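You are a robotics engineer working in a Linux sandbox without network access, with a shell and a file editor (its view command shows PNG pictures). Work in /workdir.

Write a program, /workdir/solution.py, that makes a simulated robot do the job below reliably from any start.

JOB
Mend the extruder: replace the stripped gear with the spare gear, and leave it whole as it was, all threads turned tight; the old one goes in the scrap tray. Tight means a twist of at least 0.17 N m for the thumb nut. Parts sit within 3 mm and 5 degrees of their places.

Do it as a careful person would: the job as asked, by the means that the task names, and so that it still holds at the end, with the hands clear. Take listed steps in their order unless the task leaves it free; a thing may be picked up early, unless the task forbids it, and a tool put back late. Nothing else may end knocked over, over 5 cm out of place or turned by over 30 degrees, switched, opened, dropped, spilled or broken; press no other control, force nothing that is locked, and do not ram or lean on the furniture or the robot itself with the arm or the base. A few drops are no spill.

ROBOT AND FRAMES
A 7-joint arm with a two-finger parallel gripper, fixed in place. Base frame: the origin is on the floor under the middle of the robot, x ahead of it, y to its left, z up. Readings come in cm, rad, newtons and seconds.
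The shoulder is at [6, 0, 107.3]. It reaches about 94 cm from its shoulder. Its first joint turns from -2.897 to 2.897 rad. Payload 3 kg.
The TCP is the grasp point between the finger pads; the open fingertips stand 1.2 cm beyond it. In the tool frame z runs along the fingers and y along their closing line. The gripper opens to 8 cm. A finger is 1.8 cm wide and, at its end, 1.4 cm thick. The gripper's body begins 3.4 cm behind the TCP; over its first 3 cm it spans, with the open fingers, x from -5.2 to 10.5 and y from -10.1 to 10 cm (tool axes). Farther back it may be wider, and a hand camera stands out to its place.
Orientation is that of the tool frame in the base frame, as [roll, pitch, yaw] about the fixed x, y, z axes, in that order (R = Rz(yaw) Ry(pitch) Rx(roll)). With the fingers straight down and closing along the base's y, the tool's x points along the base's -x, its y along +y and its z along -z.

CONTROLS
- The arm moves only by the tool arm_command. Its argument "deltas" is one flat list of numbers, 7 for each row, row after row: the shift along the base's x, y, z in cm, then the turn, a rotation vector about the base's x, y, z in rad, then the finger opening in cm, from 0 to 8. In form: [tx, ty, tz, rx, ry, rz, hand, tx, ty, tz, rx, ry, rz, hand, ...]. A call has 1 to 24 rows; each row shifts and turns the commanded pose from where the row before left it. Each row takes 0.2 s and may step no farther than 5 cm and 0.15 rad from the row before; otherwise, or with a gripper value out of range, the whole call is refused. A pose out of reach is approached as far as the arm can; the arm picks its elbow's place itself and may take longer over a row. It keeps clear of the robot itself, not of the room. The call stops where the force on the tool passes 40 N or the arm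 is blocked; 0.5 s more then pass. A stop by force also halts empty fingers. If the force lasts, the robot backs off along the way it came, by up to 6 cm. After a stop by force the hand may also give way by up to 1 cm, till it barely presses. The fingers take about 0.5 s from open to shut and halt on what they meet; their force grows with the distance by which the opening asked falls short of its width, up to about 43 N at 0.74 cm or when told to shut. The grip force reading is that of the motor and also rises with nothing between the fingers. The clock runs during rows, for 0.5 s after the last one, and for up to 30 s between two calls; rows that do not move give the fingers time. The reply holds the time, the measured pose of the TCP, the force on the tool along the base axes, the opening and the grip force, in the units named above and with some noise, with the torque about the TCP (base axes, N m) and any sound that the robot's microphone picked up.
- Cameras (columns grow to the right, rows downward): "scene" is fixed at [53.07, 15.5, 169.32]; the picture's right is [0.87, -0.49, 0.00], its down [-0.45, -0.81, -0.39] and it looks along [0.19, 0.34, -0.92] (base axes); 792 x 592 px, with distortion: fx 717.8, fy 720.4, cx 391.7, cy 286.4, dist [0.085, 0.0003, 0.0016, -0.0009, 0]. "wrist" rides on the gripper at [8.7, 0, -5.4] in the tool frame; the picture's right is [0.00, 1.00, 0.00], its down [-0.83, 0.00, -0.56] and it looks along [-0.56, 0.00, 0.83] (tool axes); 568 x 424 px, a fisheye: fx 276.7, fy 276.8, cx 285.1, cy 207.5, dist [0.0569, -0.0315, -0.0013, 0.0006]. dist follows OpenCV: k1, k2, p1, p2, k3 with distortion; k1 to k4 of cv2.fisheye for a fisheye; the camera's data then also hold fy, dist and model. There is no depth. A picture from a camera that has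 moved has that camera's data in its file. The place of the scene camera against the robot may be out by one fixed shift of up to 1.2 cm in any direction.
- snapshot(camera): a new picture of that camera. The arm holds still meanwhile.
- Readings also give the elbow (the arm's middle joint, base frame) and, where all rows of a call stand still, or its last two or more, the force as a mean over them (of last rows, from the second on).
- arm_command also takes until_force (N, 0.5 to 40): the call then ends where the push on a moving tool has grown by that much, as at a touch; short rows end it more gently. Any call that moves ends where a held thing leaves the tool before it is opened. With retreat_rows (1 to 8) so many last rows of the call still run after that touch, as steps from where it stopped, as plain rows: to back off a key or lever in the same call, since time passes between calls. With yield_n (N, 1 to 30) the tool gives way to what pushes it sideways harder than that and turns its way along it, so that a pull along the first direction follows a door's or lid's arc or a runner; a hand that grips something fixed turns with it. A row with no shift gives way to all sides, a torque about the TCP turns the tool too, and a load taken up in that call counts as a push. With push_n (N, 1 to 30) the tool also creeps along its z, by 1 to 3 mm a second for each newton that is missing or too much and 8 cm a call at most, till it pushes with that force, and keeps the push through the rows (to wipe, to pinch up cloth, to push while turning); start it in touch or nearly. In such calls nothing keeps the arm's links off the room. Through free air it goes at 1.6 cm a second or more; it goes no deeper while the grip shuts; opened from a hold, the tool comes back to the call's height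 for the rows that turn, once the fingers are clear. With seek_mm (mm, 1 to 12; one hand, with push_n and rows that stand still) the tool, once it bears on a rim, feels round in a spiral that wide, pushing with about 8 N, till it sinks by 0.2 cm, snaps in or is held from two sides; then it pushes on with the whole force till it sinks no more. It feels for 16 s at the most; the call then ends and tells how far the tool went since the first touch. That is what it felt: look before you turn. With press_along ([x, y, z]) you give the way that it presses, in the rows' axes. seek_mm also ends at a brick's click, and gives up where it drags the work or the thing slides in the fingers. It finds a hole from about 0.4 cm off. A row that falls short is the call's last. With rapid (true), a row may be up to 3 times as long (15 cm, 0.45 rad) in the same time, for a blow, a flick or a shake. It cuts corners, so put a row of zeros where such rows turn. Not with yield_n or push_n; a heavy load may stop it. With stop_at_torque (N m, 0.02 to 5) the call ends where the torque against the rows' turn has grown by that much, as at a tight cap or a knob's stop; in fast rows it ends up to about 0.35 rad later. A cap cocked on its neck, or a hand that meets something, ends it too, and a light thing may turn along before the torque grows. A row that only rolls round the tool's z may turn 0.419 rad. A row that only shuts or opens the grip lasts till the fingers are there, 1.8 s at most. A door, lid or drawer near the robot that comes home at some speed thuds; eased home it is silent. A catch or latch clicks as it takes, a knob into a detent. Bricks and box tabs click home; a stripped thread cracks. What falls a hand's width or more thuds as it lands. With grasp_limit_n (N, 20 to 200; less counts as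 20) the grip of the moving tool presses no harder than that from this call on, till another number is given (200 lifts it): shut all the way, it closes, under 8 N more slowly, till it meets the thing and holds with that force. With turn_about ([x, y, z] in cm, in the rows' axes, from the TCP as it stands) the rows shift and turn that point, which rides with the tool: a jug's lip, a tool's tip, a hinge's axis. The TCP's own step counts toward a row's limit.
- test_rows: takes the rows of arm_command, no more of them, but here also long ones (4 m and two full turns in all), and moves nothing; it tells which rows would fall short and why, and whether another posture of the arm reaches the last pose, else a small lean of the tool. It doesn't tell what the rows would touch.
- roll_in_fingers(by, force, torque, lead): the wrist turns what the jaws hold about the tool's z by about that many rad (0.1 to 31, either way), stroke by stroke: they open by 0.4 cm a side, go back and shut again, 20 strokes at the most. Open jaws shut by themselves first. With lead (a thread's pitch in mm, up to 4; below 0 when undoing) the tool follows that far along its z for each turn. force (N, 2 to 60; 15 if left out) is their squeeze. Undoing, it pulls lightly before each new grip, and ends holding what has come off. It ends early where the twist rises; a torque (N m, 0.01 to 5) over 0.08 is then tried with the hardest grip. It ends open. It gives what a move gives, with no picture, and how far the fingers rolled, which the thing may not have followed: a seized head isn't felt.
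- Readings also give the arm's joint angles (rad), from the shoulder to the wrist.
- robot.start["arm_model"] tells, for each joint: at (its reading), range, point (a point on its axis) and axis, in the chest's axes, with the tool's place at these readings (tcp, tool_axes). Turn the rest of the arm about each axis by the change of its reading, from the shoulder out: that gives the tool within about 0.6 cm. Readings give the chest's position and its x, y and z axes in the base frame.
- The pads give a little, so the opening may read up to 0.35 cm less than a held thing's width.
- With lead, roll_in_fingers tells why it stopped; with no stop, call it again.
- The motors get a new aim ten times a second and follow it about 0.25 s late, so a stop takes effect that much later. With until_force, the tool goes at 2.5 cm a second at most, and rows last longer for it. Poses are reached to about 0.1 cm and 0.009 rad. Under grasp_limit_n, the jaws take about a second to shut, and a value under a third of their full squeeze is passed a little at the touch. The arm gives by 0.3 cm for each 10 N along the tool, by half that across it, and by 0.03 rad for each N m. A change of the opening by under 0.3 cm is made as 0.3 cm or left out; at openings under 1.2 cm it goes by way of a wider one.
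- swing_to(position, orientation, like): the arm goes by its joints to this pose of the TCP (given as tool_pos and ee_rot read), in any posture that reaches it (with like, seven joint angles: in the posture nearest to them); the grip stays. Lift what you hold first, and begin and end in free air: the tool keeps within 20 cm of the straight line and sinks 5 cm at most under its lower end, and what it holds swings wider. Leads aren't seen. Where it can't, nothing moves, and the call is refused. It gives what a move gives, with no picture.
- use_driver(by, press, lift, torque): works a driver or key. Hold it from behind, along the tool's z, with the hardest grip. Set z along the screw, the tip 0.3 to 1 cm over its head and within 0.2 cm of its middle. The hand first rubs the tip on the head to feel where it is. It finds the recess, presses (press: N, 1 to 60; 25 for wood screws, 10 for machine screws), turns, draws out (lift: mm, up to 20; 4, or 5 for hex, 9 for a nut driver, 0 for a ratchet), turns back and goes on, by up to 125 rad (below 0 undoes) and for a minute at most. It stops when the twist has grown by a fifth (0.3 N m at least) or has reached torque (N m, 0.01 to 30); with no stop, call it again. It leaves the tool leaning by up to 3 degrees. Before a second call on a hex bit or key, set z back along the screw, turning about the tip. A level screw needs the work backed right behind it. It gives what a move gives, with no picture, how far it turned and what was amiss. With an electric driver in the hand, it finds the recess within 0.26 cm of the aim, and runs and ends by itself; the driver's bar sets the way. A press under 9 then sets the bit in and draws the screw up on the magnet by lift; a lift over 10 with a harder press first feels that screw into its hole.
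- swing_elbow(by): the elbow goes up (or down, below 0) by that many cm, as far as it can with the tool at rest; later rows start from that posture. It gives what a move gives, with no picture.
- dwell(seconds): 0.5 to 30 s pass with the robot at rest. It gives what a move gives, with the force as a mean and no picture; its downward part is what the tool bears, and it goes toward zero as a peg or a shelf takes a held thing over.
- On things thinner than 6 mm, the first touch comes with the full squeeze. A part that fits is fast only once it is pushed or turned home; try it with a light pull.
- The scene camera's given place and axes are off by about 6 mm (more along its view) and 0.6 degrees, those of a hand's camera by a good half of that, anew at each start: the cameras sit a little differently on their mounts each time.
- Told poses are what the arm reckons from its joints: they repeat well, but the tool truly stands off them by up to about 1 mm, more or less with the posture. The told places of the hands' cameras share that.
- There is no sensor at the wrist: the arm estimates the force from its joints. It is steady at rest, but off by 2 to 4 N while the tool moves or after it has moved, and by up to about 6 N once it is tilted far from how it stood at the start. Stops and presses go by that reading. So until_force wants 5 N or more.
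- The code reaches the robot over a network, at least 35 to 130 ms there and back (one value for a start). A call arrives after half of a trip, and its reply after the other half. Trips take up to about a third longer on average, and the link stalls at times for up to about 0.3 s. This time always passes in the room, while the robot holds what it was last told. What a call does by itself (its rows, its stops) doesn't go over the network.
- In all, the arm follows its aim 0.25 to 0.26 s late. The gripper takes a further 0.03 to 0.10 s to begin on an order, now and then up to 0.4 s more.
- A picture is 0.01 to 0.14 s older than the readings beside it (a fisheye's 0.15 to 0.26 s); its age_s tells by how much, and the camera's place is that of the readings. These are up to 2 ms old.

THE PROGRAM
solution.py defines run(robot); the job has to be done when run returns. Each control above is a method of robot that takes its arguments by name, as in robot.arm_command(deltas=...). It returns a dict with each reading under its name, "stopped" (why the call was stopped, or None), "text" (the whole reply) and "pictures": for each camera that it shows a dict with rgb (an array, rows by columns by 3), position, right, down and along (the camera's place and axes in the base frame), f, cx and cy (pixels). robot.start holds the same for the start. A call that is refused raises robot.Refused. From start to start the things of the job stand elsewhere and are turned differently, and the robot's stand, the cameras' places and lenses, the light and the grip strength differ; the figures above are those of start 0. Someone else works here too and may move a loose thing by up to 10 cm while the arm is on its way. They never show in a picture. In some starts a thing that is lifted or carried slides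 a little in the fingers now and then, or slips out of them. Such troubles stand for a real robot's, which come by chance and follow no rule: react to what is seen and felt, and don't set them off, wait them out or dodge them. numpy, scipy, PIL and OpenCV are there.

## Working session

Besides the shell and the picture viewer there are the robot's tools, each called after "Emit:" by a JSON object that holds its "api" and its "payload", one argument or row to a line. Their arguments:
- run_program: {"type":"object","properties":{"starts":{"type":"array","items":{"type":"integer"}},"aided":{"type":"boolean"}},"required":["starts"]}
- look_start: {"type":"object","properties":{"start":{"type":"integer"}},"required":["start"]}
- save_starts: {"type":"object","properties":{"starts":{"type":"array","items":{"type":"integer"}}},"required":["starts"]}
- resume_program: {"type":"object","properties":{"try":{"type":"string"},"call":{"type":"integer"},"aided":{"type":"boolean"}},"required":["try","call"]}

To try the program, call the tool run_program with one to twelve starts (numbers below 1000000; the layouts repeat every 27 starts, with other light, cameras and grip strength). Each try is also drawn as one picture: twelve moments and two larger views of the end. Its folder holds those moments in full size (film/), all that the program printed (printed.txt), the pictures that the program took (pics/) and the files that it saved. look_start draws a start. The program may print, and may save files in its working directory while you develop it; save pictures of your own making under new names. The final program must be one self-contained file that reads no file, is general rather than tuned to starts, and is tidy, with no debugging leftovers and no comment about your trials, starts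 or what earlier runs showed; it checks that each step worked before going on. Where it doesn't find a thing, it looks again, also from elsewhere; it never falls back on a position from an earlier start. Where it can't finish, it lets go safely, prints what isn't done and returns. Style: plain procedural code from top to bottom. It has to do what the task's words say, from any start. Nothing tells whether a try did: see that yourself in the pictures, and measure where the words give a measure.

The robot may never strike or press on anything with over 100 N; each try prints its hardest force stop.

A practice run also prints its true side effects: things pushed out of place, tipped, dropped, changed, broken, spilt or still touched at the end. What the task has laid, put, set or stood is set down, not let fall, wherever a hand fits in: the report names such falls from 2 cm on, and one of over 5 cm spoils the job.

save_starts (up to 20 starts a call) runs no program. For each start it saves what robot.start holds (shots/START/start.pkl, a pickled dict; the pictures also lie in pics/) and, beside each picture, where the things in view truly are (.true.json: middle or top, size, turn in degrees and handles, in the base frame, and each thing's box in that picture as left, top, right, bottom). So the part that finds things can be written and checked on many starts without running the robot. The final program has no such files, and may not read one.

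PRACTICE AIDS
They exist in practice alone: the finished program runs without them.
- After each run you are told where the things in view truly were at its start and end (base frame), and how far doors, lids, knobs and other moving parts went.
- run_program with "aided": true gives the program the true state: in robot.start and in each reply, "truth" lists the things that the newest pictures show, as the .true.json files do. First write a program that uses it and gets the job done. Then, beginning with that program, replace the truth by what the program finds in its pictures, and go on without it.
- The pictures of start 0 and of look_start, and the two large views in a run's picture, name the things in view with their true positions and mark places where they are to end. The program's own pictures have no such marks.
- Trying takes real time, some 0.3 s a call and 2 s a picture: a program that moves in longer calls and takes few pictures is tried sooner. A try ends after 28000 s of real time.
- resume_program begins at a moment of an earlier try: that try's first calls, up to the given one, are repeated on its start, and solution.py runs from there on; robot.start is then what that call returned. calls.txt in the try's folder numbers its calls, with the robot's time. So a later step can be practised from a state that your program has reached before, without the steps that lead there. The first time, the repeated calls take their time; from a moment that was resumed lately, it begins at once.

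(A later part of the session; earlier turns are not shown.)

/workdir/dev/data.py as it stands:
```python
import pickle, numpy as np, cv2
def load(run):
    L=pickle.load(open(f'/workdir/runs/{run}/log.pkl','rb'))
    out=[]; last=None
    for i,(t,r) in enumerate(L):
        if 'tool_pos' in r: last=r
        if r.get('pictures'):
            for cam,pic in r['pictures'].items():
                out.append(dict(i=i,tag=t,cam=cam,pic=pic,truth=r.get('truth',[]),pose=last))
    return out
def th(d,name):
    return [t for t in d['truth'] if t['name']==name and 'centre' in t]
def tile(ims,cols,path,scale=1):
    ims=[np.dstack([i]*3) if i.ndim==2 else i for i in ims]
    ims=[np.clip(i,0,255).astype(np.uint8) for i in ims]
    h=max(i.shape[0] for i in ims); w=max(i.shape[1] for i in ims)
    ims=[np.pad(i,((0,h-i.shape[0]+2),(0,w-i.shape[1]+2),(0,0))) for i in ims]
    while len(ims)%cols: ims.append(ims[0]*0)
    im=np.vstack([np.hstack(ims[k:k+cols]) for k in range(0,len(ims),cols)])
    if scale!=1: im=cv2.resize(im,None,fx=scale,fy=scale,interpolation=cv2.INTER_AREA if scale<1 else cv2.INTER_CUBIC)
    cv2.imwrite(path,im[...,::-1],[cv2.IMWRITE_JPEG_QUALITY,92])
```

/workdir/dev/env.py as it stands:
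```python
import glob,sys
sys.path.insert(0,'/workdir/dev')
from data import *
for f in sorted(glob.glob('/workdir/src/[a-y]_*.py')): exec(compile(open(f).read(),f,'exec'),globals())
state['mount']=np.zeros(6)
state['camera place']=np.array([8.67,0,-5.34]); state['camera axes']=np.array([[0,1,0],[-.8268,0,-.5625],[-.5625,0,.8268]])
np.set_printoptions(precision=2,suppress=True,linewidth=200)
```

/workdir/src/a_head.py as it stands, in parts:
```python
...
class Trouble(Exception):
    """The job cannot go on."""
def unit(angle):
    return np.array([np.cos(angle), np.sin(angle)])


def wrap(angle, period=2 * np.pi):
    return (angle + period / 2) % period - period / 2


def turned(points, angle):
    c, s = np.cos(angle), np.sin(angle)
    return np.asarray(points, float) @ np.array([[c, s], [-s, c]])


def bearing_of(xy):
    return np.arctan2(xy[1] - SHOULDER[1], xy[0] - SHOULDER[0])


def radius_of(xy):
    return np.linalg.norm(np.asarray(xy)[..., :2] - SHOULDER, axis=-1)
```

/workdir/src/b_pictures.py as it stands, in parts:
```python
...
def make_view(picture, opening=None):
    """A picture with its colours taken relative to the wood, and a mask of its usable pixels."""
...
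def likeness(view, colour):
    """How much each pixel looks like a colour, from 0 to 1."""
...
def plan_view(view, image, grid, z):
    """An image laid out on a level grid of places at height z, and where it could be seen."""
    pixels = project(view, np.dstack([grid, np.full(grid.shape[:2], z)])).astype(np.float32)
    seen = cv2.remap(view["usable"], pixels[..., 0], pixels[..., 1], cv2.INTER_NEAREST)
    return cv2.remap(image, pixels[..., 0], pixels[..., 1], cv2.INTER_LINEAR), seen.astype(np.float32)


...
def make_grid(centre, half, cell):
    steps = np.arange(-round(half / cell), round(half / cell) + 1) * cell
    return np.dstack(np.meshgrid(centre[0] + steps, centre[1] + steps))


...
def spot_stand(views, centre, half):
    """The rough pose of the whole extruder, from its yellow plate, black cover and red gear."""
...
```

View /tmp/m.jpg

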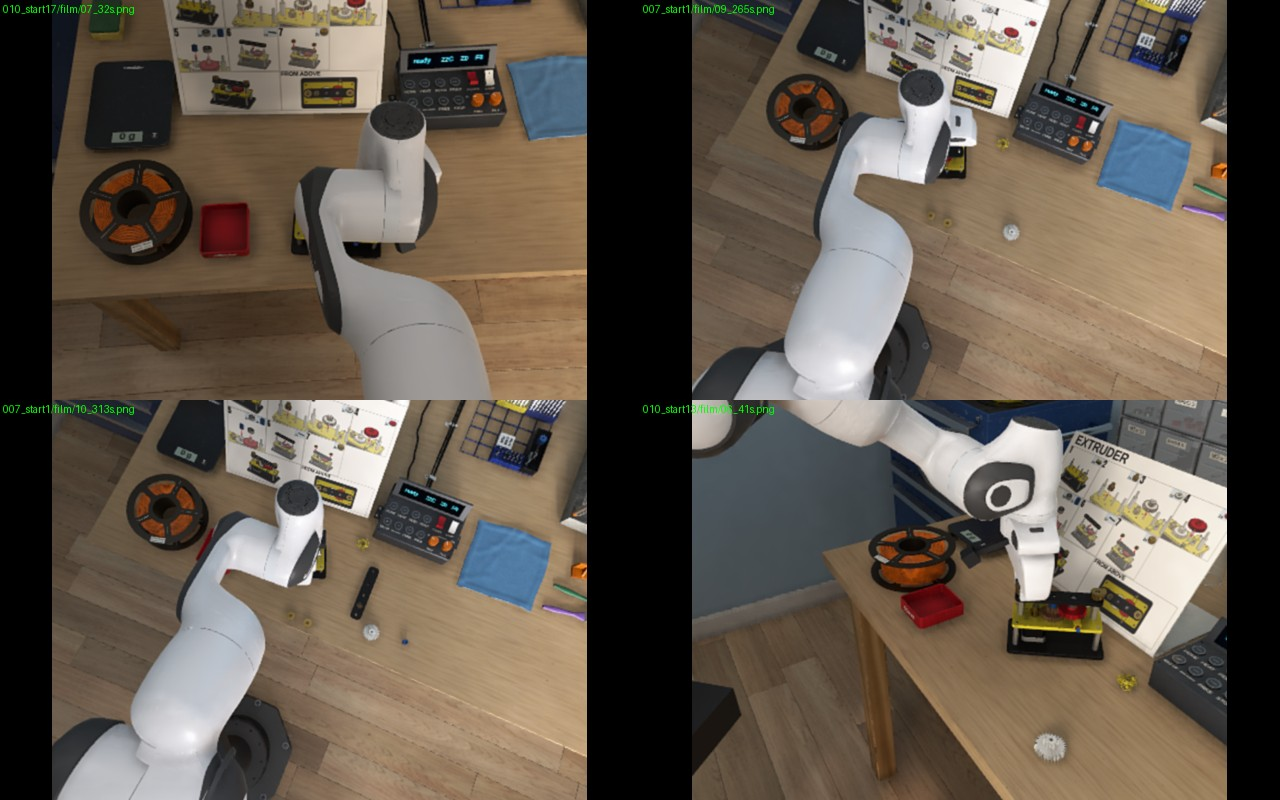

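```bash
cd /workdir && cat > src/e_motion.py <<'E'

# ---------------------------------------------------------------- moving the arm

def tool_axes(heading, lean=0.0):
    """Fingers down and the camera facing along the heading; a lean tips the fingers forward."""
    return Rotation.from_euler("yz", [-lean, heading]).as_matrix() @ np.diag([-1.0, 1.0, -1.0])


def heading_near(heading, xy):
    """The same heading, in the turn that the wrist's last joint can take at that place."""
    middle = bearing_of(xy) + np.pi / 4
    return middle + wrap(heading - middle)


def take_reading(reply):
    state["reading"] = reply
    state["tcp"] = np.array(reply["tool_pos"], float)
    state["tcp axes"] = Rotation.from_euler("xyz", reply["ee_rot"]).as_matrix()
    return reply


def aim_from_reading():
    """Take the measured pose for the commanded one, as the robot does after a stop."""
    axes = state["tcp axes"]
    state["aim"], state["aim axes"] = state["tcp"].copy(), axes
    heading = np.arctan2(-axes[0, 1], axes[1, 1])
    state["heading"] = heading_near(heading, state["tcp"])
    state["lean"] = np.arctan2(axes[:2, 2] @ unit(heading), -axes[2, 2])


def follow(waypoints, **options):
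    """Run one row for each (place, heading, lean, opening). Returns why it was stopped, if it was."""
    for first in range(0, len(waypoints), 24):
        begin, rows = state["aim"], []
        for place, heading, lean, opening in waypoints[first:first + 24]:
            shift = np.round(place - state["aim"], 2)
            turn = np.round(Rotation.from_matrix(tool_axes(heading, lean) @ state["aim axes"].T).as_rotvec(), 3)
            rows += [*shift, *turn, opening]
            state["aim"] = state["aim"] + shift
            state["aim axes"] = Rotation.from_rotvec(turn).as_matrix() @ state["aim axes"]
            state.update(heading=heading, lean=lean, opening=opening)
        stopped = take_reading(state["robot"].arm_command(deltas=[float(v) for v in rows], **options))["stopped"]
        if stopped:
            way = state["aim"] - begin
            if "row's line" in stopped and way @ way > 1e-4:
                state["aim"] = begin + way * ((state["tcp"] - begin) @ way) / (way @ way)
            else:
                aim_from_reading()
            return stopped
    return None


def line(place=None, heading=None, lean=None, opening=None, step=4.0, rest=0):
    """Waypoints from the commanded pose straight to another, and so many more that rest there."""
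    begin = np.array([*state["aim"], state["heading"], state["lean"]])
    end = np.array([*(state["aim"] if place is None else place),
                    state["heading"] if heading is None else heading, state["lean"] if lean is None else lean])
    way = end - begin
    count = int(np.ceil(max(np.linalg.norm(way[:3]) / step, np.linalg.norm(way[3:]) / 0.135, 1)))
    opening = state["opening"] if opening is None else opening
    poses = [begin + way * min(k / count, 1) for k in range(1, count + rest + 1)]
    return [(pose[:3], pose[3], pose[4], opening) for pose in poses]


def move(place=None, heading=None, lean=None, opening=None, step=4.0, rest=0):
    """A move through free air."""
    stopped = follow(line(place, heading, lean, opening, step, rest))
    if stopped:
        raise Trouble("the arm was stopped on its way: " + stopped)


def look():
    view = make_view(state["robot"].snapshot(camera="wrist")["pictures"]["wrist"], state["reading"]["grip_width"])
    view["tcp"], view["tcp axes"] = state["tcp"], state["tcp axes"]
    return view


def begin(robot):
    state.clear()
    state.update(robot=robot, mount=np.zeros(6), opening=8.0)
    take_reading(robot.start)
    aim_from_reading()
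    camera = robot.start["pictures"]["wrist"]
    state["camera place"] = (np.array(camera["position"]) - state["tcp"]) @ state["tcp axes"]
    state["camera axes"] = np.array([camera["right"], camera["down"], camera["along"]]) @ state["tcp axes"]
E
cat > dev/wrap.py <<'E'

# ======== dev wrapper
import pickle as _pk, time as _time, traceback as _tb
LOG = []
class Proxy:
    def __init__(s, robot):
        s._r = robot; s.start = robot.start; s.Refused = robot.Refused; LOG.append(('start', robot.start)); s.truth = robot.start.get('truth', [])
    def __getattr__(s, name):
        f = getattr(s._r, name)
        def call(**kw):
            r = f(**kw)
            q = dict(r); q['call'] = (name, kw); q.pop('text', None)
            LOG.append((state.get('tag', name), q))
            if r.get('truth'): s.truth = r['truth']
            return r
        return call
def truth(name):
    return [t for t in state['robot'].truth if t['name'] == name and 'centre' in t]
_run = run
def run(robot):
    np.set_printoptions(precision=2, suppress=True, linewidth=200)
    t0 = _time.time()
    try:
        _run(Proxy(robot))
    finally:
        _pk.dump(LOG, open('log.pkl', 'wb'))
        print('real %.0f cpu %.0f sim %.0f calls %d' % (_time.time() - t0, _time.process_time(), state['reading']['time_s'], len(LOG)))
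E
cat > dev/e9.py <<'E'

def polar(r, az, z):
    return np.array([*(SHOULDER + r * unit(az)), z])

def run(robot):
    begin(robot)
    pose, score = spot_stand([make_view(robot.start['pictures']['scene'])], (35, 20), 75)
    az = bearing_of(pose)
    state['tag'] = 'survey'
    views = []
    for daz, r, z, lean in ((0.36, 62, 106, -0.35), (0, 48, 106, -0.2), (-0.36, 62, 106, -0.35), (-0.13, 68, 106, -0.4), (0.13, 68, 106, -0.4)):
        move(polar(r, az + daz, z), az + daz, lean, rest=3); views.append(look())
    pose, score = spot_stand(views, pose, 25)
    az, rs = bearing_of(pose), radius_of(pose)
    state['tag'] = 'calib'
    for dh, lean, z, r in ((0, -0.2, 96, -1), (-1.25, 0, 92, -1), (0, 0, 92, 0), (1.25, 0, 92, -1), (1.25, -0.2, 96, -2)):
        move(polar(min(rs + r, 77 + 15 * lean), az, z), az + dh, lean, rest=3); look()
    state['tag'] = 'settle'
    def err(): return np.r_[(state['tcp'] - state['aim']) * 10, Rotation.from_matrix(state['tcp axes'] @ state['aim axes'].T).as_rotvec() * 1000].round(1).tolist()
    move(polar(min(rs, 76), az, 92), az, 0); e = [err()]
    for k in range(3):
        move(); e.append(err())
    if robot.start['time_s'] == 0 and round(pose[0]) % 3 == 0: print(e)
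E
cat > build.sh <<'E'
#!/bin/bash
# build.sh [experiment file]  -> solution.py with dev wrapper;  build.sh final -> clean
cd /workdir
if [ "$1" = final ]; then cat src/*.py > solution.py
elif [ -n "$1" ]; then cat src/[a-y]_*.py "$@" dev/wrap.py > solution.py
else cat src/*.py dev/wrap.py > solution.py; fi
python3 -m py_compile solution.py && wc -l solution.py
E
chmod +x build.sh; ./build.sh dev/e9.py
```

```text
307 solution.py
```

Emit:
{"api": "run_program", "payload": {
  "starts": [1,2,3,4,5,6,7,8,9],
  "aided": true
}}

```text
start 1: the program ran to its end; ended at 32 s after 24 calls; force stops 0; side effects: none; picture: runs/011_start1/film.png
truly, at the start (base frame, cm): extruder stand middle [50.6, 49.6, 81.5], turned -23.0 degrees; motor pinion middle [47.1, 51.1, 82.5], turned -23.0 degrees; spare gear middle [62.1, 24.0, 77.0], turned 65.0 degrees; drive gear middle [53.0, 48.6, 82.8], turned -23.0 degrees; gear cover middle [50.6, 49.6, 85.5], turned -23.0 degrees; thumb nut middle [44.8, 52.2, 86.6], turned -23.0 degrees; thumb nut middle [56.5, 47.1, 86.6], turned -23.0 degrees; stripped gear middle [49.9, 49.9, 82.6], turned -23.0 degrees; scrap tray top [32.5, 59.4, 76.4], turned -45.0 degrees; scrap tray middle [32.5, 59.4, 77.2], turned -45.0 degrees; orange filament spool middle [24.0, 73.5, 79.1], turned -30.0 degrees
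truly, at the end (base frame, cm): extruder stand middle [50.6, 49.6, 81.5], turned -23.0 degrees; motor pinion middle [47.1, 51.1, 82.5], turned -23.0 degrees; spare gear middle [62.1, 24.0, 77.0], turned 65.0 degrees; drive gear middle [53.0, 48.6, 82.8], turned -23.0 degrees; gear cover middle [50.6, 49.6, 85.5], turned -23.0 degrees; thumb nut middle [44.8, 52.2, 86.6], turned -23.0 degrees; thumb nut middle [56.5, 47.1, 86.6], turned -23.0 degrees; stripped gear middle [49.9, 49.9, 82.6], turned -23.0 degrees; scrap tray top [32.5, 59.4, 76.4], turned -45.0 degrees; tangled failed print middle [69.7, 47.0, 76.7], turned -45.0 degrees; scrap tray middle [32.5, 59.4, 77.2], turned -45.0 degrees; bed up button middle [76.9, 49.2, 81.2], slid to -0.0 (shut 0.0, open 0.2); extruder leaflet middle [64.3, 74.4, 89.3], turned -41.0 degrees; bed down button middle [79.2, 47.0, 81.2], slid to -0.0 (shut 0.0, open 0.2); home button middle [80.2, 52.5, 81.2], slid to -0.0 (shut 0.0, open 0.2); motors free button middle [81.4, 44.8, 81.2], slid to -0.0 (shut 0.0, open 0.2)
truly, parts that move: kitchen scale tare button slides from 0 (shut) to 2 (open) mm: -0 at the start, -0 to -0 on the way, -0 at the end; bed down button slides from 0 (shut) to 2 (open) mm: -0 at the start, -0 to -0 on the way, -0 at the end; bed up button slides from 0 (shut) to 2 (open) mm: -0 at the start, -0 to -0 on the way, -0 at the end; motors free button slides from 0 (shut) to 2 (open) mm: -0 at the start, -0 to -0 on the way, -0 at the end; fan dial turns from -60 (shut) to 60 (open) degrees: -60 at the start, -60 to -60 on the way, -60 at the end; stop button slides from 0 (shut) to 2 (open) mm: -0 at the start, -0 to -0 on the way, -0 at the end; file dial turns from -30 (shut) to 30 (open) degrees: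 -30 at the start, -30 to -30 on the way, -30 at the end; home button slides from 0 (shut) to 2 (open) mm: -0 at the start, -0 to -0 on the way, -0 at the end
[[0.1, 0.0, -0.5, -3.4, -0.8, -0.8], [0.2, -0.1, -0.3, -2.8, -0.0, 2.2], [0.2, 0.0, -0.3, -2.8, -0.0, 2.2], [0.2, 0.0, -0.3, -2.8, -0.0, 2.2]]
real 32 cpu 2 sim 32 calls 25

start 2: the program ran to its end; ended at 28 s after 24 calls; force stops 0; side effects: none; picture: runs/011_start2/film.png
truly, at the start (base frame, cm): extruder stand middle [24.3, 75.0, 81.5], turned -40.0 degrees; motor pinion middle [21.4, 77.5, 82.5], turned -40.0 degrees; spare gear middle [13.1, 60.0, 77.0], turned 175.0 degrees; drive gear middle [26.2, 73.3, 82.8], turned -40.0 degrees; gear cover middle [24.3, 75.0, 85.5], turned -40.0 degrees; thumb nut middle [19.4, 79.1, 86.6], turned -40.0 degrees; thumb nut middle [29.1, 70.8, 86.6], turned -40.0 degrees; stripped gear middle [23.7, 75.5, 82.6], turned -40.0 degrees; scrap tray top [0.7, 77.1, 76.4], turned -45.0 degrees
truly, at the end (base frame, cm): extruder stand middle [24.3, 75.0, 81.5], turned -40.0 degrees; motor pinion middle [21.4, 77.5, 82.5], turned -40.0 degrees; spare gear middle [13.1, 60.0, 77.0], turned 175.0 degrees; drive gear middle [26.2, 73.3, 82.8], turned -40.0 degrees; axle spacer middle [23.7, 75.5, 84.3], turned -40.0 degrees; thrust bearing middle [26.2, 73.3, 84.5], turned -40.0 degrees; gear cover middle [24.3, 75.0, 85.5], turned -40.0 degrees; thumb nut middle [19.4, 79.1, 86.6], turned -40.0 degrees; thumb nut middle [29.1, 70.8, 86.6], turned -40.0 degrees; stripped gear middle [23.7, 75.5, 82.6], turned -40.0 degrees; scrap tray top [0.7, 77.1, 76.4], turned -45.0 degrees; scrap tray middle [0.7, 77.1, 77.2], turned -45.0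 degrees; orange filament spool middle [-7.8, 91.2, 79.1], turned -30.0 degrees
real 26 cpu 2 sim 28 calls 25

start 3: the program ran to its end; ended at 34 s after 24 calls; force stops 0; side effects: none; picture: runs/011_start3/film.png
truly, at the start (base frame, cm): extruder stand middle [39.4, 67.9, 81.5], turned -38.0 degrees; motor pinion middle [36.4, 70.3, 82.5], turned -38.0 degrees; spare gear middle [51.9, 41.7, 77.0], turned -159.0 degrees; drive gear middle [41.3, 66.3, 82.8], turned -38.0 degrees; gear cover middle [39.4, 67.9, 85.5], turned -38.0 degrees; thumb nut middle [34.3, 71.9, 86.6], turned -38.0 degrees; thumb nut middle [44.4, 63.9, 86.6], turned -38.0 degrees; stripped gear middle [38.7, 68.4, 82.6], turned -38.0 degrees; scrap tray top [28.6, 57.4, 76.4], turned -160.0 degrees; scrap tray middle [28.6, 57.4, 77.2], turned -160.0 degrees
truly, at the end (base frame, cm): extruder stand middle [39.4, 67.9, 81.5], turned -38.0 degrees; motor pinion middle [36.4, 70.3, 82.5], turned -38.0 degrees; spare gear middle [51.9, 41.7, 77.0], turned -159.0 degrees; drive gear middle [41.3, 66.3, 82.8], turned -38.0 degrees; gear cover middle [39.4, 67.9, 85.5], turned -38.0 degrees; thumb nut middle [34.3, 71.9, 86.6], turned -38.0 degrees; thumb nut middle [44.4, 63.9, 86.6], turned -38.0 degrees; stripped gear middle [38.7, 68.4, 82.6], turned -38.0 degrees; scrap tray top [28.6, 57.4, 76.4], turned -160.0 degrees; scrap tray middle [28.6, 57.4, 77.2], turned -160.0 degrees; extruder leaflet middle [55.9, 86.1, 89.3], turned -48.0 degrees; tangled failed print middle [59.0, 57.6, 76.7], turned -45.0 degrees; bed up button middle [66.3, 59.8, 81.2], slid to -0.0 (shut 0.0, open 0.2); orange filament spool middle [13.4, 84.1, 79.1], turned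 -30.0 degrees; kitchen scale tare button middle [26.8, 95.4, 77.9], slid to -0.0 (shut 0.0, open 0.2); home button middle [69.6, 63.1, 81.2], slid to -0.0 (shut 0.0, open 0.2)
truly, parts that move: bed up button slides from 0 (shut) to 2 (open) mm: -0 at the start, -0 to -0 on the way, -0 at the end; bed down button slides from 0 (shut) to 2 (open) mm: -0 at the start, -0 to -0 on the way, -0 at the end; motors free button slides from 0 (shut) to 2 (open) mm: -0 at the start, -0 to -0 on the way, -0 at the end; stop button slides from 0 (shut) to 2 (open) mm: -0 at the start, -0 to -0 on the way, -0 at the end; fan dial turns from -60 (shut) to 60 (open) degrees: -60 at the start, -60 to -60 on the way, -60 at the end; file dial turns from -30 (shut) to 30 (open) degrees: -30 at the start, -30 to -30 on the way, -30 at the end; home button slides from 0 (shut) to 2 (open) mm: -0 at the start, -0 to -0 on the way, -0 at the end; kitchen scale tare button slides from 0 (shut) to 2 (open) mm: -0 at the start, -0 to -0 on the way, -0 at the end
[[0.1, 0.5, -0.4, -1.5, 2.8, -3.0], [-0.0, 0.5, -0.2, -1.5, 1.8, 1.0], [0.1, 0.5, -0.3, -1.5, 1.8, 1.0], [-0.0, 0.5, -0.3, -1.5, 1.8, 1.0]]
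real 32 cpu 2 sim 34 calls 25

start 4: the program ran to its end; ended at 35 s after 24 calls; force stops 0; side effects: none; picture: runs/011_start4/film.png
truly, at the start (base frame, cm): extruder stand middle [57.1, 58.2, 81.5], turned -42.0 degrees; motor pinion middle [54.2, 60.7, 82.5], turned -42.0 degrees; spare gear middle [63.7, 43.9, 77.0], turned -132.0 degrees; drive gear middle [59.0, 56.5, 82.8], turned -42.0 degrees; gear cover middle [57.1, 58.2, 85.5], turned -42.0 degrees; thumb nut middle [52.3, 62.4, 86.6], turned -42.0 degrees; thumb nut middle [61.8, 53.9, 86.6], turned -42.0 degrees; stripped gear middle [56.5, 58.7, 82.6], turned -42.0 degrees; scrap tray top [39.6, 66.5, 76.4], turned -45.0 degrees
truly, at the end (base frame, cm): extruder stand middle [57.1, 58.2, 81.5], turned -42.0 degrees; motor pinion middle [54.2, 60.7, 82.5], turned -42.0 degrees; spare gear middle [63.7, 43.9, 77.0], turned -132.0 degrees; drive gear middle [59.0, 56.5, 82.8], turned -42.0 degrees; thrust bearing middle [59.0, 56.5, 84.5], turned -42.0 degrees; gear cover middle [57.1, 58.2, 85.5], turned -42.0 degrees; thumb nut middle [52.3, 62.4, 86.6], turned -42.0 degrees; thumb nut middle [61.8, 53.9, 86.6], turned -42.0 degrees; stripped gear middle [56.5, 58.7, 82.6], turned -42.0 degrees; scrap tray top [39.6, 66.5, 76.4], turned -45.0 degrees; scrap tray middle [39.6, 66.5, 77.2], turned -45.0 degrees; tangled failed print middle [76.7, 54.1, 76.7], turned -45.0 degrees; bed up button middle [84.0, 56.3, 81.2], slid to -0.0 (shut 0.0, open 0.2); extruder leaflet middle [73.7, 83.4, 89.3], turned -44.0 degrees; bed down button middle [86.2, 54.1, 81.2], slid to -0.0 (shut 0.0, open 0.2); home button middle [87.3, 59.5, 81.2], slid to -0.0 (shut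 0.0, open 0.2)
truly, parts that move: bed up button slides from 0 (shut) to 2 (open) mm: -0 at the start, -0 to -0 on the way, -0 at the end; bed down button slides from 0 (shut) to 2 (open) mm: -0 at the start, -0 to -0 on the way, -0 at the end; motors free button slides from 0 (shut) to 2 (open) mm: -0 at the start, -0 to -0 on the way, -0 at the end; fan dial turns from -60 (shut) to 60 (open) degrees: -60 at the start, -60 to -60 on the way, -60 at the end; stop button slides from 0 (shut) to 2 (open) mm: -0 at the start, -0 to -0 on the way, -0 at the end; file dial turns from -30 (shut) to 30 (open) degrees: -30 at the start, -30 to -30 on the way, -30 at the end; home button slides from 0 (shut) to 2 (open) mm: -0 at the start, -0 to -0 on the way, -0 at the end; kitchen scale tare button slides from 0 (shut) to 2 (open) mm: -0 at the start, -0 to -0 on the way, -0 at the end
[[0.2, -0.1, 0.3, 2.6, -4.2, -3.0], [0.3, -0.1, 0.0, 2.6, -4.2, 1.0], [0.2, 0.0, 0.0, 2.6, -4.2, 1.0], [0.2, 0.0, 0.1, 2.6, -4.2, 1.0]]
real 30 cpu 2 sim 34 calls 25

start 5: the program ran to its end; ended at 33 s after 24 calls; force stops 0; side effects: none; picture: runs/011_start5/film.png
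truly, at the start (base frame, cm): extruder stand middle [74.1, 30.4, 81.5], turned -115.0 degrees; motor pinion middle [75.7, 33.8, 82.5], turned -115.0 degrees; spare gear middle [56.7, 28.1, 77.0], turned 148.0 degrees; drive gear middle [73.0, 28.1, 82.8], turned -115.0 degrees; gear cover middle [74.1, 30.4, 85.5], turned -115.0 degrees; thumb nut middle [76.9, 36.2, 86.6], turned -115.0 degrees; thumb nut middle [71.4, 24.6, 86.6], turned -115.0 degrees; stripped gear middle [74.4, 31.1, 82.6], turned -115.0 degrees; scrap tray top [60.0, 49.0, 76.4], turned -90.0 degrees; scrap tray middle [60.0, 49.0, 77.2], turned -90.0 degrees
truly, at the end (base frame, cm): extruder stand middle [74.1, 30.4, 81.5], turned -115.0 degrees; motor pinion middle [75.7, 33.8, 82.5], turned -115.0 degrees; spare gear middle [56.7, 28.1, 77.0], turned 148.0 degrees; drive gear middle [73.0, 28.1, 82.8], turned -115.0 degrees; gear cover middle [74.1, 30.4, 85.5], turned -115.0 degrees; thumb nut middle [76.9, 36.2, 86.6], turned -115.0 degrees; thumb nut middle [71.4, 24.6, 86.6], turned -115.0 degrees; stripped gear middle [74.4, 31.1, 82.6], turned -115.0 degrees; scrap tray top [60.0, 49.0, 76.4], turned -90.0 degrees; tangled failed print middle [77.5, 14.0, 76.7], turned -90.0 degrees; bed up button middle [84.2, 10.4, 81.2], slid to -0.0 (shut 0.0, open 0.2); extruder leaflet middle [97.7, 37.9, 89.3], turned -90.0 degrees; home button middle [88.8, 10.4, 81.2], slid to -0.0 (shut 0.0, open 0.2); bed down button middle [84.2, 7.2, 81.2], slid to -0.0 (shut 0.0, open 0.2); scrap tray middle [60.0, 49.0, 77.2], turned -90.0 degrees; heat button middle [88.8, 7.2, 81.2], slid to -0.0 (shut 0.0, open 0.2)
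truly, parts that move: bed up button slides from 0 (shut) to 2 (open) mm: -0 at the start, -0 to -0 on the way, -0 at the end; bed down button slides from 0 (shut) to 2 (open) mm: -0 at the start, -0 to -0 on the way, -0 at the end; fan dial turns from -60 (shut) to 60 (open) degrees: -60 at the start, -60 to -60 on the way, -60 at the end; motors free button slides from 0 (shut) to 2 (open) mm: -0 at the start, -0 to -0 on the way, -0 at the end; stop button slides from 0 (shut) to 2 (open) mm: -0 at the start, -0 to -0 on the way, -0 at the end; file dial turns from -30 (shut) to 30 (open) degrees: -30 at the start, -30 to -30 on the way, -30 at the end; home button slides from 0 (shut) to 2 (open) mm: -0 at the start, -0 to -0 on the way, -0 at the end; heat button slides from 0 (shut) to 2 (open) mm: -0 at the start, -0 to -0 on the way, -0 at the end
real 30 cpu 2 sim 33 calls 25

start 6: the program ran to its end; ended at 33 s after 24 calls; force stops 0; side effects: none; picture: runs/011_start6/film.png
truly, at the start (base frame, cm): extruder stand middle [51.7, 47.9, 81.5], turned 9.0 degrees; motor pinion middle [47.9, 47.3, 82.5], turned 9.0 degrees; spare gear middle [65.7, 39.7, 77.0], turned -110.0 degrees; drive gear middle [54.2, 48.3, 82.8], turned 9.0 degrees; gear cover middle [51.7, 47.9, 85.5], turned 9.0 degrees; thumb nut middle [45.3, 46.9, 86.6], turned 9.0 degrees; thumb nut middle [58.0, 48.9, 86.6], turned 9.0 degrees; stripped gear middle [50.9, 47.8, 82.6], turned 9.0 degrees; scrap tray top [32.5, 59.4, 76.4], turned -45.0 degrees; orange filament spool middle [24.0, 73.5, 79.1], turned -30.0 degrees; scrap tray middle [32.5, 59.4, 77.2], turned -45.0 degrees
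truly, at the end (base frame, cm): extruder stand middle [51.7, 47.9, 81.5], turned 9.0 degrees; motor pinion middle [47.9, 47.3, 82.5], turned 9.0 degrees; spare gear middle [65.7, 39.7, 77.0], turned -110.0 degrees; drive gear middle [54.2, 48.3, 82.8], turned 9.0 degrees; gear cover middle [51.7, 47.9, 85.5], turned 9.0 degrees; thumb nut middle [45.3, 46.9, 86.6], turned 9.0 degrees; thumb nut middle [58.0, 48.9, 86.6], turned 9.0 degrees; stripped gear middle [50.9, 47.8, 82.6], turned 9.0 degrees; scrap tray top [32.5, 59.4, 76.4], turned -45.0 degrees; tangled failed print middle [69.6, 47.1, 76.7], turned -45.0 degrees; scrap tray middle [32.5, 59.4, 77.2], turned -45.0 degrees; bed up button middle [76.9, 49.2, 81.2], slid to -0.0 (shut 0.0, open 0.2); bed down button middle [79.1, 47.0, 81.2], slid to -0.0 (shut 0.0, open 0.2); home button middle [80.2, 52.5, 81.2], slid to -0.0 (shut 0.0, open 0.2); motors free button middle [81.4, 44.8, 81.2], slid to -0.0 (shut 0.0, open 0.2); heat button middle [82.4, 50.3, 81.2], slid to -0.0 (shut 0.0, open 0.2)
truly, parts that move: kitchen scale tare button slides from 0 (shut) to 2 (open) mm: -0 at the start, -0 to -0 on the way, -0 at the end; bed down button slides from 0 (shut) to 2 (open) mm: -0 at the start, -0 to -0 on the way, -0 at the end; motors free button slides from 0 (shut) to 2 (open) mm: -0 at the start, -0 to -0 on the way, -0 at the end; fan dial turns from -60 (shut) to 60 (open) degrees: -60 at the start, -60 to -60 on the way, -60 at the end; bed up button slides from 0 (shut) to 2 (open) mm: -0 at the start, -0 to -0 on the way, -0 at the end; stop button slides from 0 (shut) to 2 (open) mm: -0 at the start, -0 to -0 on the way, -0 at the end; file dial turns from -30 (shut) to 30 (open) degrees: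 -30 at the start, -30 to -30 on the way, -30 at the end; home button slides from 0 (shut) to 2 (open) mm: -0 at the start, -0 to -0 on the way, -0 at the end
real 28 cpu 2 sim 33 calls 25

start 7: the program ran to its end; ended at 32 s after 24 calls; force stops 0; side effects: none; picture: runs/011_start7/film.png
truly, at the start (base frame, cm): extruder stand middle [52.6, 41.2, 81.5], turned -28.0 degrees; motor pinion middle [49.2, 42.9, 82.5], turned -28.0 degrees; spare gear middle [68.7, 37.6, 77.0], turned 31.0 degrees; drive gear middle [54.8, 40.0, 82.8], turned -28.0 degrees; gear cover middle [52.6, 41.2, 85.5], turned -28.0 degrees; thumb nut middle [46.9, 44.2, 86.6], turned -28.0 degrees; thumb nut middle [58.2, 38.2, 86.6], turned -28.0 degrees; stripped gear middle [51.9, 41.5, 82.6], turned -28.0 degrees; scrap tray top [39.6, 52.3, 76.4], turned -45.0 degrees; scrap tray middle [39.6, 52.3, 77.2], turned -45.0 degrees; orange filament spool middle [31.1, 66.5, 79.1], turned -30.0 degrees
truly, at the end (base frame, cm): extruder stand middle [52.6, 41.2, 81.5], turned -28.0 degrees; motor pinion middle [49.2, 42.9, 82.5], turned -28.0 degrees; spare gear middle [68.7, 37.6, 77.0], turned 31.0 degrees; drive gear middle [54.8, 40.0, 82.8], turned -28.0 degrees; gear cover middle [52.6, 41.2, 85.5], turned -28.0 degrees; thumb nut middle [46.9, 44.2, 86.6], turned -28.0 degrees; thumb nut middle [58.2, 38.2, 86.6], turned -28.0 degrees; stripped gear middle [51.9, 41.5, 82.6], turned -28.0 degrees; scrap tray top [39.6, 52.3, 76.4], turned -45.0 degrees; scrap tray middle [39.6, 52.3, 77.2], turned -45.0 degrees; tangled failed print middle [76.7, 40.0, 76.7], turned -45.0 degrees; bed up button middle [84.0, 42.1, 81.2], slid to -0.0 (shut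 0.0, open 0.2); orange filament spool middle [31.1, 66.5, 79.1], turned -30.0 degrees; extruder leaflet middle [72.9, 69.4, 89.3], turned -44.0 degrees; bed down button middle [86.2, 39.9, 81.2], slid to -0.0 (shut 0.0, open 0.2); home button middle [87.3, 45.4, 81.2], slid to -0.0 (shut 0.0, open 0.2)
truly, parts that move: kitchen scale tare button slides from 0 (shut) to 2 (open) mm: -0 at the start, -0 to -0 on the way, -0 at the end; bed up button slides from 0 (shut) to 2 (open) mm: -0 at the start, -0 to -0 on the way, -0 at the end; bed down button slides from 0 (shut) to 2 (open) mm: -0 at the start, -0 to -0 on the way, -0 at the end; motors free button slides from 0 (shut) to 2 (open) mm: -0 at the start, -0 to -0 on the way, -0 at the end; stop button slides from 0 (shut) to 2 (open) mm: -0 at the start, -0 to -0 on the way, -0 at the end; fan dial turns from -60 (shut) to 60 (open) degrees: -60 at the start, -60 to -60 on the way, -60 at the end; file dial turns from -30 (shut) to 30 (open) degrees: -30 at the start, -30 to -30 on the way, -30 at the end; home button slides from 0 (shut) to 2 (open) mm: -0 at the start, -0 to -0 on the way, -0 at the end
real 28 cpu 2 sim 32 calls 25

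start 8: the program ran to its end; ended at 34 s after 24 calls; force stops 0; side effects: none; picture: runs/011_start8/film.png
truly, at the start (base frame, cm): extruder stand middle [61.1, 52.4, 81.5], turned -69.0 degrees; motor pinion middle [59.7, 55.9, 82.5], turned -69.0 degrees; spare gear middle [71.6, 38.1, 77.0], turned -30.0 degrees; drive gear middle [62.0, 50.0, 82.8], turned -69.0 degrees; gear cover middle [61.1, 52.4, 85.5], turned -69.0 degrees; thumb nut middle [58.8, 58.3, 86.6], turned -69.0 degrees; thumb nut middle [63.3, 46.4, 86.6], turned -69.0 degrees; stripped gear middle [60.8, 53.1, 82.6], turned -69.0 degrees; scrap tray top [39.6, 59.4, 76.4], turned -45.0 degrees; orange filament spool middle [31.1, 73.5, 79.1], turned -30.0 degrees; scrap tray middle [39.6, 59.4, 77.2], turned -45.0 degrees
truly, at the end (base frame, cm): extruder stand middle [61.1, 52.4, 81.5], turned -69.0 degrees; motor pinion middle [59.7, 55.9, 82.5], turned -69.0 degrees; spare gear middle [71.6, 38.1, 77.0], turned -30.0 degrees; drive gear middle [62.0, 50.0, 82.8], turned -69.0 degrees; gear cover middle [61.1, 52.4, 85.5], turned -69.0 degrees; thumb nut middle [58.8, 58.3, 86.6], turned -69.0 degrees; thumb nut middle [63.3, 46.4, 86.6], turned -69.0 degrees; stripped gear middle [60.8, 53.1, 82.6], turned -69.0 degrees; scrap tray top [39.6, 59.4, 76.4], turned -45.0 degrees; tangled failed print middle [76.7, 47.0, 76.7], turned -45.0 degrees; bed up button middle [84.0, 49.2, 81.2], slid to -0.0 (shut 0.0, open 0.2); extruder leaflet middle [72.2, 75.3, 89.3], turned -45.0 degrees; scrap tray middle [39.6, 59.4, 77.2], turned -45.0 degrees; bed down button middle [86.2, 47.0, 81.2], slid to -0.0 (shut 0.0, open 0.2); home button middle [87.3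, 52.5, 81.2], slid to -0.0 (shut 0.0, open 0.2); motors free button middle [88.5, 44.8, 81.2], slid to -0.0 (shut 0.0, open 0.2)
truly, parts that move: kitchen scale tare button slides from 0 (shut) to 2 (open) mm: -0 at the start, -0 to -0 on the way, -0 at the end; bed down button slides from 0 (shut) to 2 (open) mm: -0 at the start, -0 to -0 on the way, -0 at the end; bed up button slides from 0 (shut) to 2 (open) mm: -0 at the start, -0 to -0 on the way, -0 at the end; motors free button slides from 0 (shut) to 2 (open) mm: -0 at the start, -0 to -0 on the way, -0 at the end; fan dial turns from -60 (shut) to 60 (open) degrees: -60 at the start, -60 to -60 on the way, -60 at the end; stop button slides from 0 (shut) to 2 (open) mm: -0 at the start, -0 to -0 on the way, -0 at the end; file dial turns from -30 (shut) to 30 (open) degrees: -30 at the start, -30 to -30 on the way, -30 at the end; home button slides from 0 (shut) to 2 (open) mm: -0 at the start, -0 to -0 on the way, -0 at the end
real 30 cpu 2 sim 34 calls 25

start 9: the program ran to its end; ended at 33 s after 24 calls; force stops 0; side effects: none; picture: runs/011_start9/film.png
truly, at the start (base frame, cm): extruder stand middle [49.9, 61.5, 81.5], turned 16.0 degrees; motor pinion middle [46.2, 60.4, 82.5], turned 16.0 degrees; spare gear middle [63.9, 37.7, 77.0], turned 144.0 degrees; drive gear middle [52.3, 62.1, 82.8], turned 16.0 degrees; axle spacer middle [49.1, 61.2, 84.3], turned 16.0 degrees; thrust bearing middle [52.3, 62.1, 84.5], turned 16.0 degrees; gear cover middle [49.9, 61.5, 85.5], turned 16.0 degrees; thumb nut middle [43.7, 59.7, 86.6], turned 16.0 degrees; thumb nut middle [56.0, 63.2, 86.6], turned 16.0 degrees; stripped gear middle [49.1, 61.2, 82.6], turned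 16.0 degrees; scrap tray top [32.5, 66.5, 76.4], turned -45.0 degrees
truly, at the end (base frame, cm): extruder stand middle [49.9, 61.5, 81.5], turned 16.0 degrees; motor pinion middle [46.2, 60.4, 82.5], turned 16.0 degrees; spare gear middle [63.9, 37.7, 77.0], turned 144.0 degrees; drive gear middle [52.3, 62.1, 82.8], turned 16.0 degrees; gear cover middle [49.9, 61.5, 85.5], turned 16.0 degrees; thumb nut middle [43.7, 59.7, 86.6], turned 16.0 degrees; thumb nut middle [56.0, 63.2, 86.6], turned 16.0 degrees; stripped gear middle [49.1, 61.2, 82.6], turned 16.0 degrees; scrap tray top [32.5, 66.5, 76.4], turned -45.0 degrees; scrap tray middle [32.5, 66.5, 77.2], turned -45.0 degrees; tangled failed print middle [69.6, 54.1, 76.7], turned -45.0 degrees; extruder leaflet middle [66.1, 83.8, 89.3], turned -45.0 degrees; bed up button middle [76.9, 56.3, 81.2], slid to -0.0 (shut 0.0, open 0.2); bed down button middle [79.1, 54.1, 81.2], slid to -0.0 (shut 0.0, open 0.2); home button middle [80.2, 59.6, 81.2], slid to -0.0 (shut 0.0, open 0.2); heat button middle [82.4, 57.3, 81.2], slid to -0.0 (shut 0.0, open 0.2)
truly, parts that move: bed down button slides from 0 (shut) to 2 (open) mm: -0 at the start, -0 to -0 on the way, -0 at the end; bed up button slides from 0 (shut) to 2 (open) mm: -0 at the start, -0 to -0 on the way, -0 at the end; motors free button slides from 0 (shut) to 2 (open) mm: -0 at the start, -0 to -0 on the way, -0 at the end; fan dial turns from -60 (shut) to 60 (open) degrees: -60 at the start, -60 to -60 on the way, -60 at the end; stop button slides from 0 (shut) to 2 (open) mm: -0 at the start, -0 to -0 on the way, -0 at the end; file dial turns from -30 (shut) to 30 (open) degrees: -30 at the start, -30 to -30 on the way, -30 at the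 end; home button slides from 0 (shut) to 2 (open) mm: -0 at the start, -0 to -0 on the way, -0 at the end; heat button slides from 0 (shut) to 2 (open) mm: -0 at the start, -0 to -0 on the way, -0 at the end
real 31 cpu 2 sim 33 calls 25
```

```bash
cd /workdir && ls runs | tail -10 && cat > src/d_bench.py <<'E'

# ---------------------------------------------------------------- the bench

CELL = 0.5                     # of the bench's maps


def find_table_edge(views, centre):
    """The table's front edge as (normal, distance): the one straight line that all views agree on.

    The floor is wooden as well, but its lines shift from view to view on the table's plane.
    """
    def scores(angle):
        grid = centre + turned(np.dstack(np.meshgrid(np.arange(-45, 0, 0.25), np.arange(-36, 36, 0.5))), angle)
        strength, count = 0, 0
        for view in views:
            tint, seen = plan_view(view, view["tint"] * np.float32([4, 4, 1]), grid, TABLE)
            wood = plan_view(view, likeness(view, "wood"), grid, TABLE)[0]
            seen = cv2.erode(seen * (wood > 0.1), np.ones((3, 5)))
            slope = ndimage.gaussian_filter(tint, (4, 1.2, 0), order=(0, 1, 0))
            strength = strength + seen * np.minimum(np.linalg.norm(slope, axis=-1), 0.03)
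            count = count + seen
        mean = strength.sum(0) / (count.sum(0) + 60)
        return mean - ndimage.median_filter(mean, 17)

    def best_of(angles):
        table = np.array([scores(angle) for angle in angles])
        row, column = np.unravel_index(table.argmax(), table.shape)
        return angles[row], -45 + 0.25 * column, table.max()

    angle = best_of(bearing_of(centre) + np.radians(np.arange(-70, 70, 1.5)))[0]
    angle, offset, score = best_of(angle + np.radians(np.arange(-1.5, 1.6, 0.5)))
    return unit(angle), unit(angle) @ centre + offset, score


def carve_heights(views, grid):
    """How high things may stand at each place: all is empty through which some view sees wood."""
    standing = np.ones(grid.shape[:2], bool)
    heights = np.zeros(grid.shape[:2])
    for z in np.arange(0.0, 18.0, 1.0):
        wood = np.max([np.prod(plan_view(view, likeness(view, "wood"), grid, TABLE + z), axis=0)
                       for view in views], axis=0)
        standing &= wood < 0.5
        heights[standing] = z + 1
    return heights
E
cd dev && python3 - <<'E'
exec(open('env.py').read())
import time
ims=[]
for run in [f'011_start{s}' for s in range(1,10)]+[f'010_start{s}' for s in (0,13,16,17,23,25)]:
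    D=[d for d in load(run) if d['tag']=='survey']
    V=[make_view(d['pic'],8) for d in D]
    st=th(D[0],'extruder stand')[0]
    t0=time.time()
    p,sc=spot_stand(V,st['centre'],25)
    n,dist,score=find_table_edge(V,p[:2])
    grid=make_grid(p,45,CELL); H=carve_heights(V,grid)
    print(run,'stand err',p[:2]-st['centre'][:2],'%.0f'%np.degrees(wrap(p[3]-np.radians(st['yaw']))),'%.2f'%sc,'edge %.1f %.1f score %.4f'%(np.degrees(np.arctan2(n[1],n[0])),dist,score),'%.1fs'%(time.time()-t0))
    im=plan_view(V[-1],V[-1]['rgb'],grid,76)[0].copy(); im[abs(grid@n-dist)<.25]=(0,255,0); im[abs(radius_of(grid)-79)<.25]=(0,255,255)
    ims+= [im[::-1],cv2.applyColorMap((H*14).astype(np.uint8),cv2.COLORMAP_TURBO)[::-1,:,::-1]]
tile(ims,6,'/tmp/m.jpg',1.6)
E
```

```text
010_start25
011_start1
011_start2
011_start3
011_start4
011_start5
011_start6
011_start7
011_start8
011_start9
011_start1 stand err [0. 0.] -2 0.42 edge 45.0 54.4 score 0.0114 3.5s
011_start2 stand err [-1.2 -1.6] -5 0.39 edge 45.4 49.2 score 0.0069 3.2s
011_start3 stand err [-0.4  0.4] -2 0.48 edge 45.2 53.7 score 0.0093 3.2s
011_start4 stand err [-0.4  0.4] 2 0.54 edge 45.1 64.5 score 0.0092 3.1s
011_start5 stand err [-0.4 -0.8] 0 0.50 edge 0.1 49.0 score 0.0093 3.4s
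011_start6 stand err [ 0.  -0.4] 1 0.46 edge 44.6 53.9 score 0.0116 3.5s
011_start7 stand err [-0.8 -0.4] -2 0.43 edge 45.2 53.5 score 0.0123 3.0s
011_start8 stand err [-0.4 -0.8] -1 0.51 edge 44.8 58.9 score 0.0090 3.1s
011_start9 stand err [ 0.  -0.4] -1 0.49 edge 44.8 59.0 score 0.0081 3.1s
010_start0 stand err [-0.4 -0.4] 1 0.50 edge 44.1 64.2 score 0.0096 2.6s
010_start13 stand err [-0.8 -0.4] 2 0.39 edge 45.4 54.1 score 0.0082 2.7s
010_start16 stand err [-0.4  0.4] -1 0.49 edge 45.4 44.2 score 0.0089 2.7s
010_start17 stand err [ 0.4 -0.4] 1 0.53 edge 45.3 57.5 score 0.0060 2.8s
010_start23 stand err [-0.4 -0.4] -1 0.54 edge 45.0 58.8 score 0.0089 2.6s
010_start25 stand err [ 0.  -0.4] -3 0.41 edge 90.1 28.9 score 0.0096 2.5s
```

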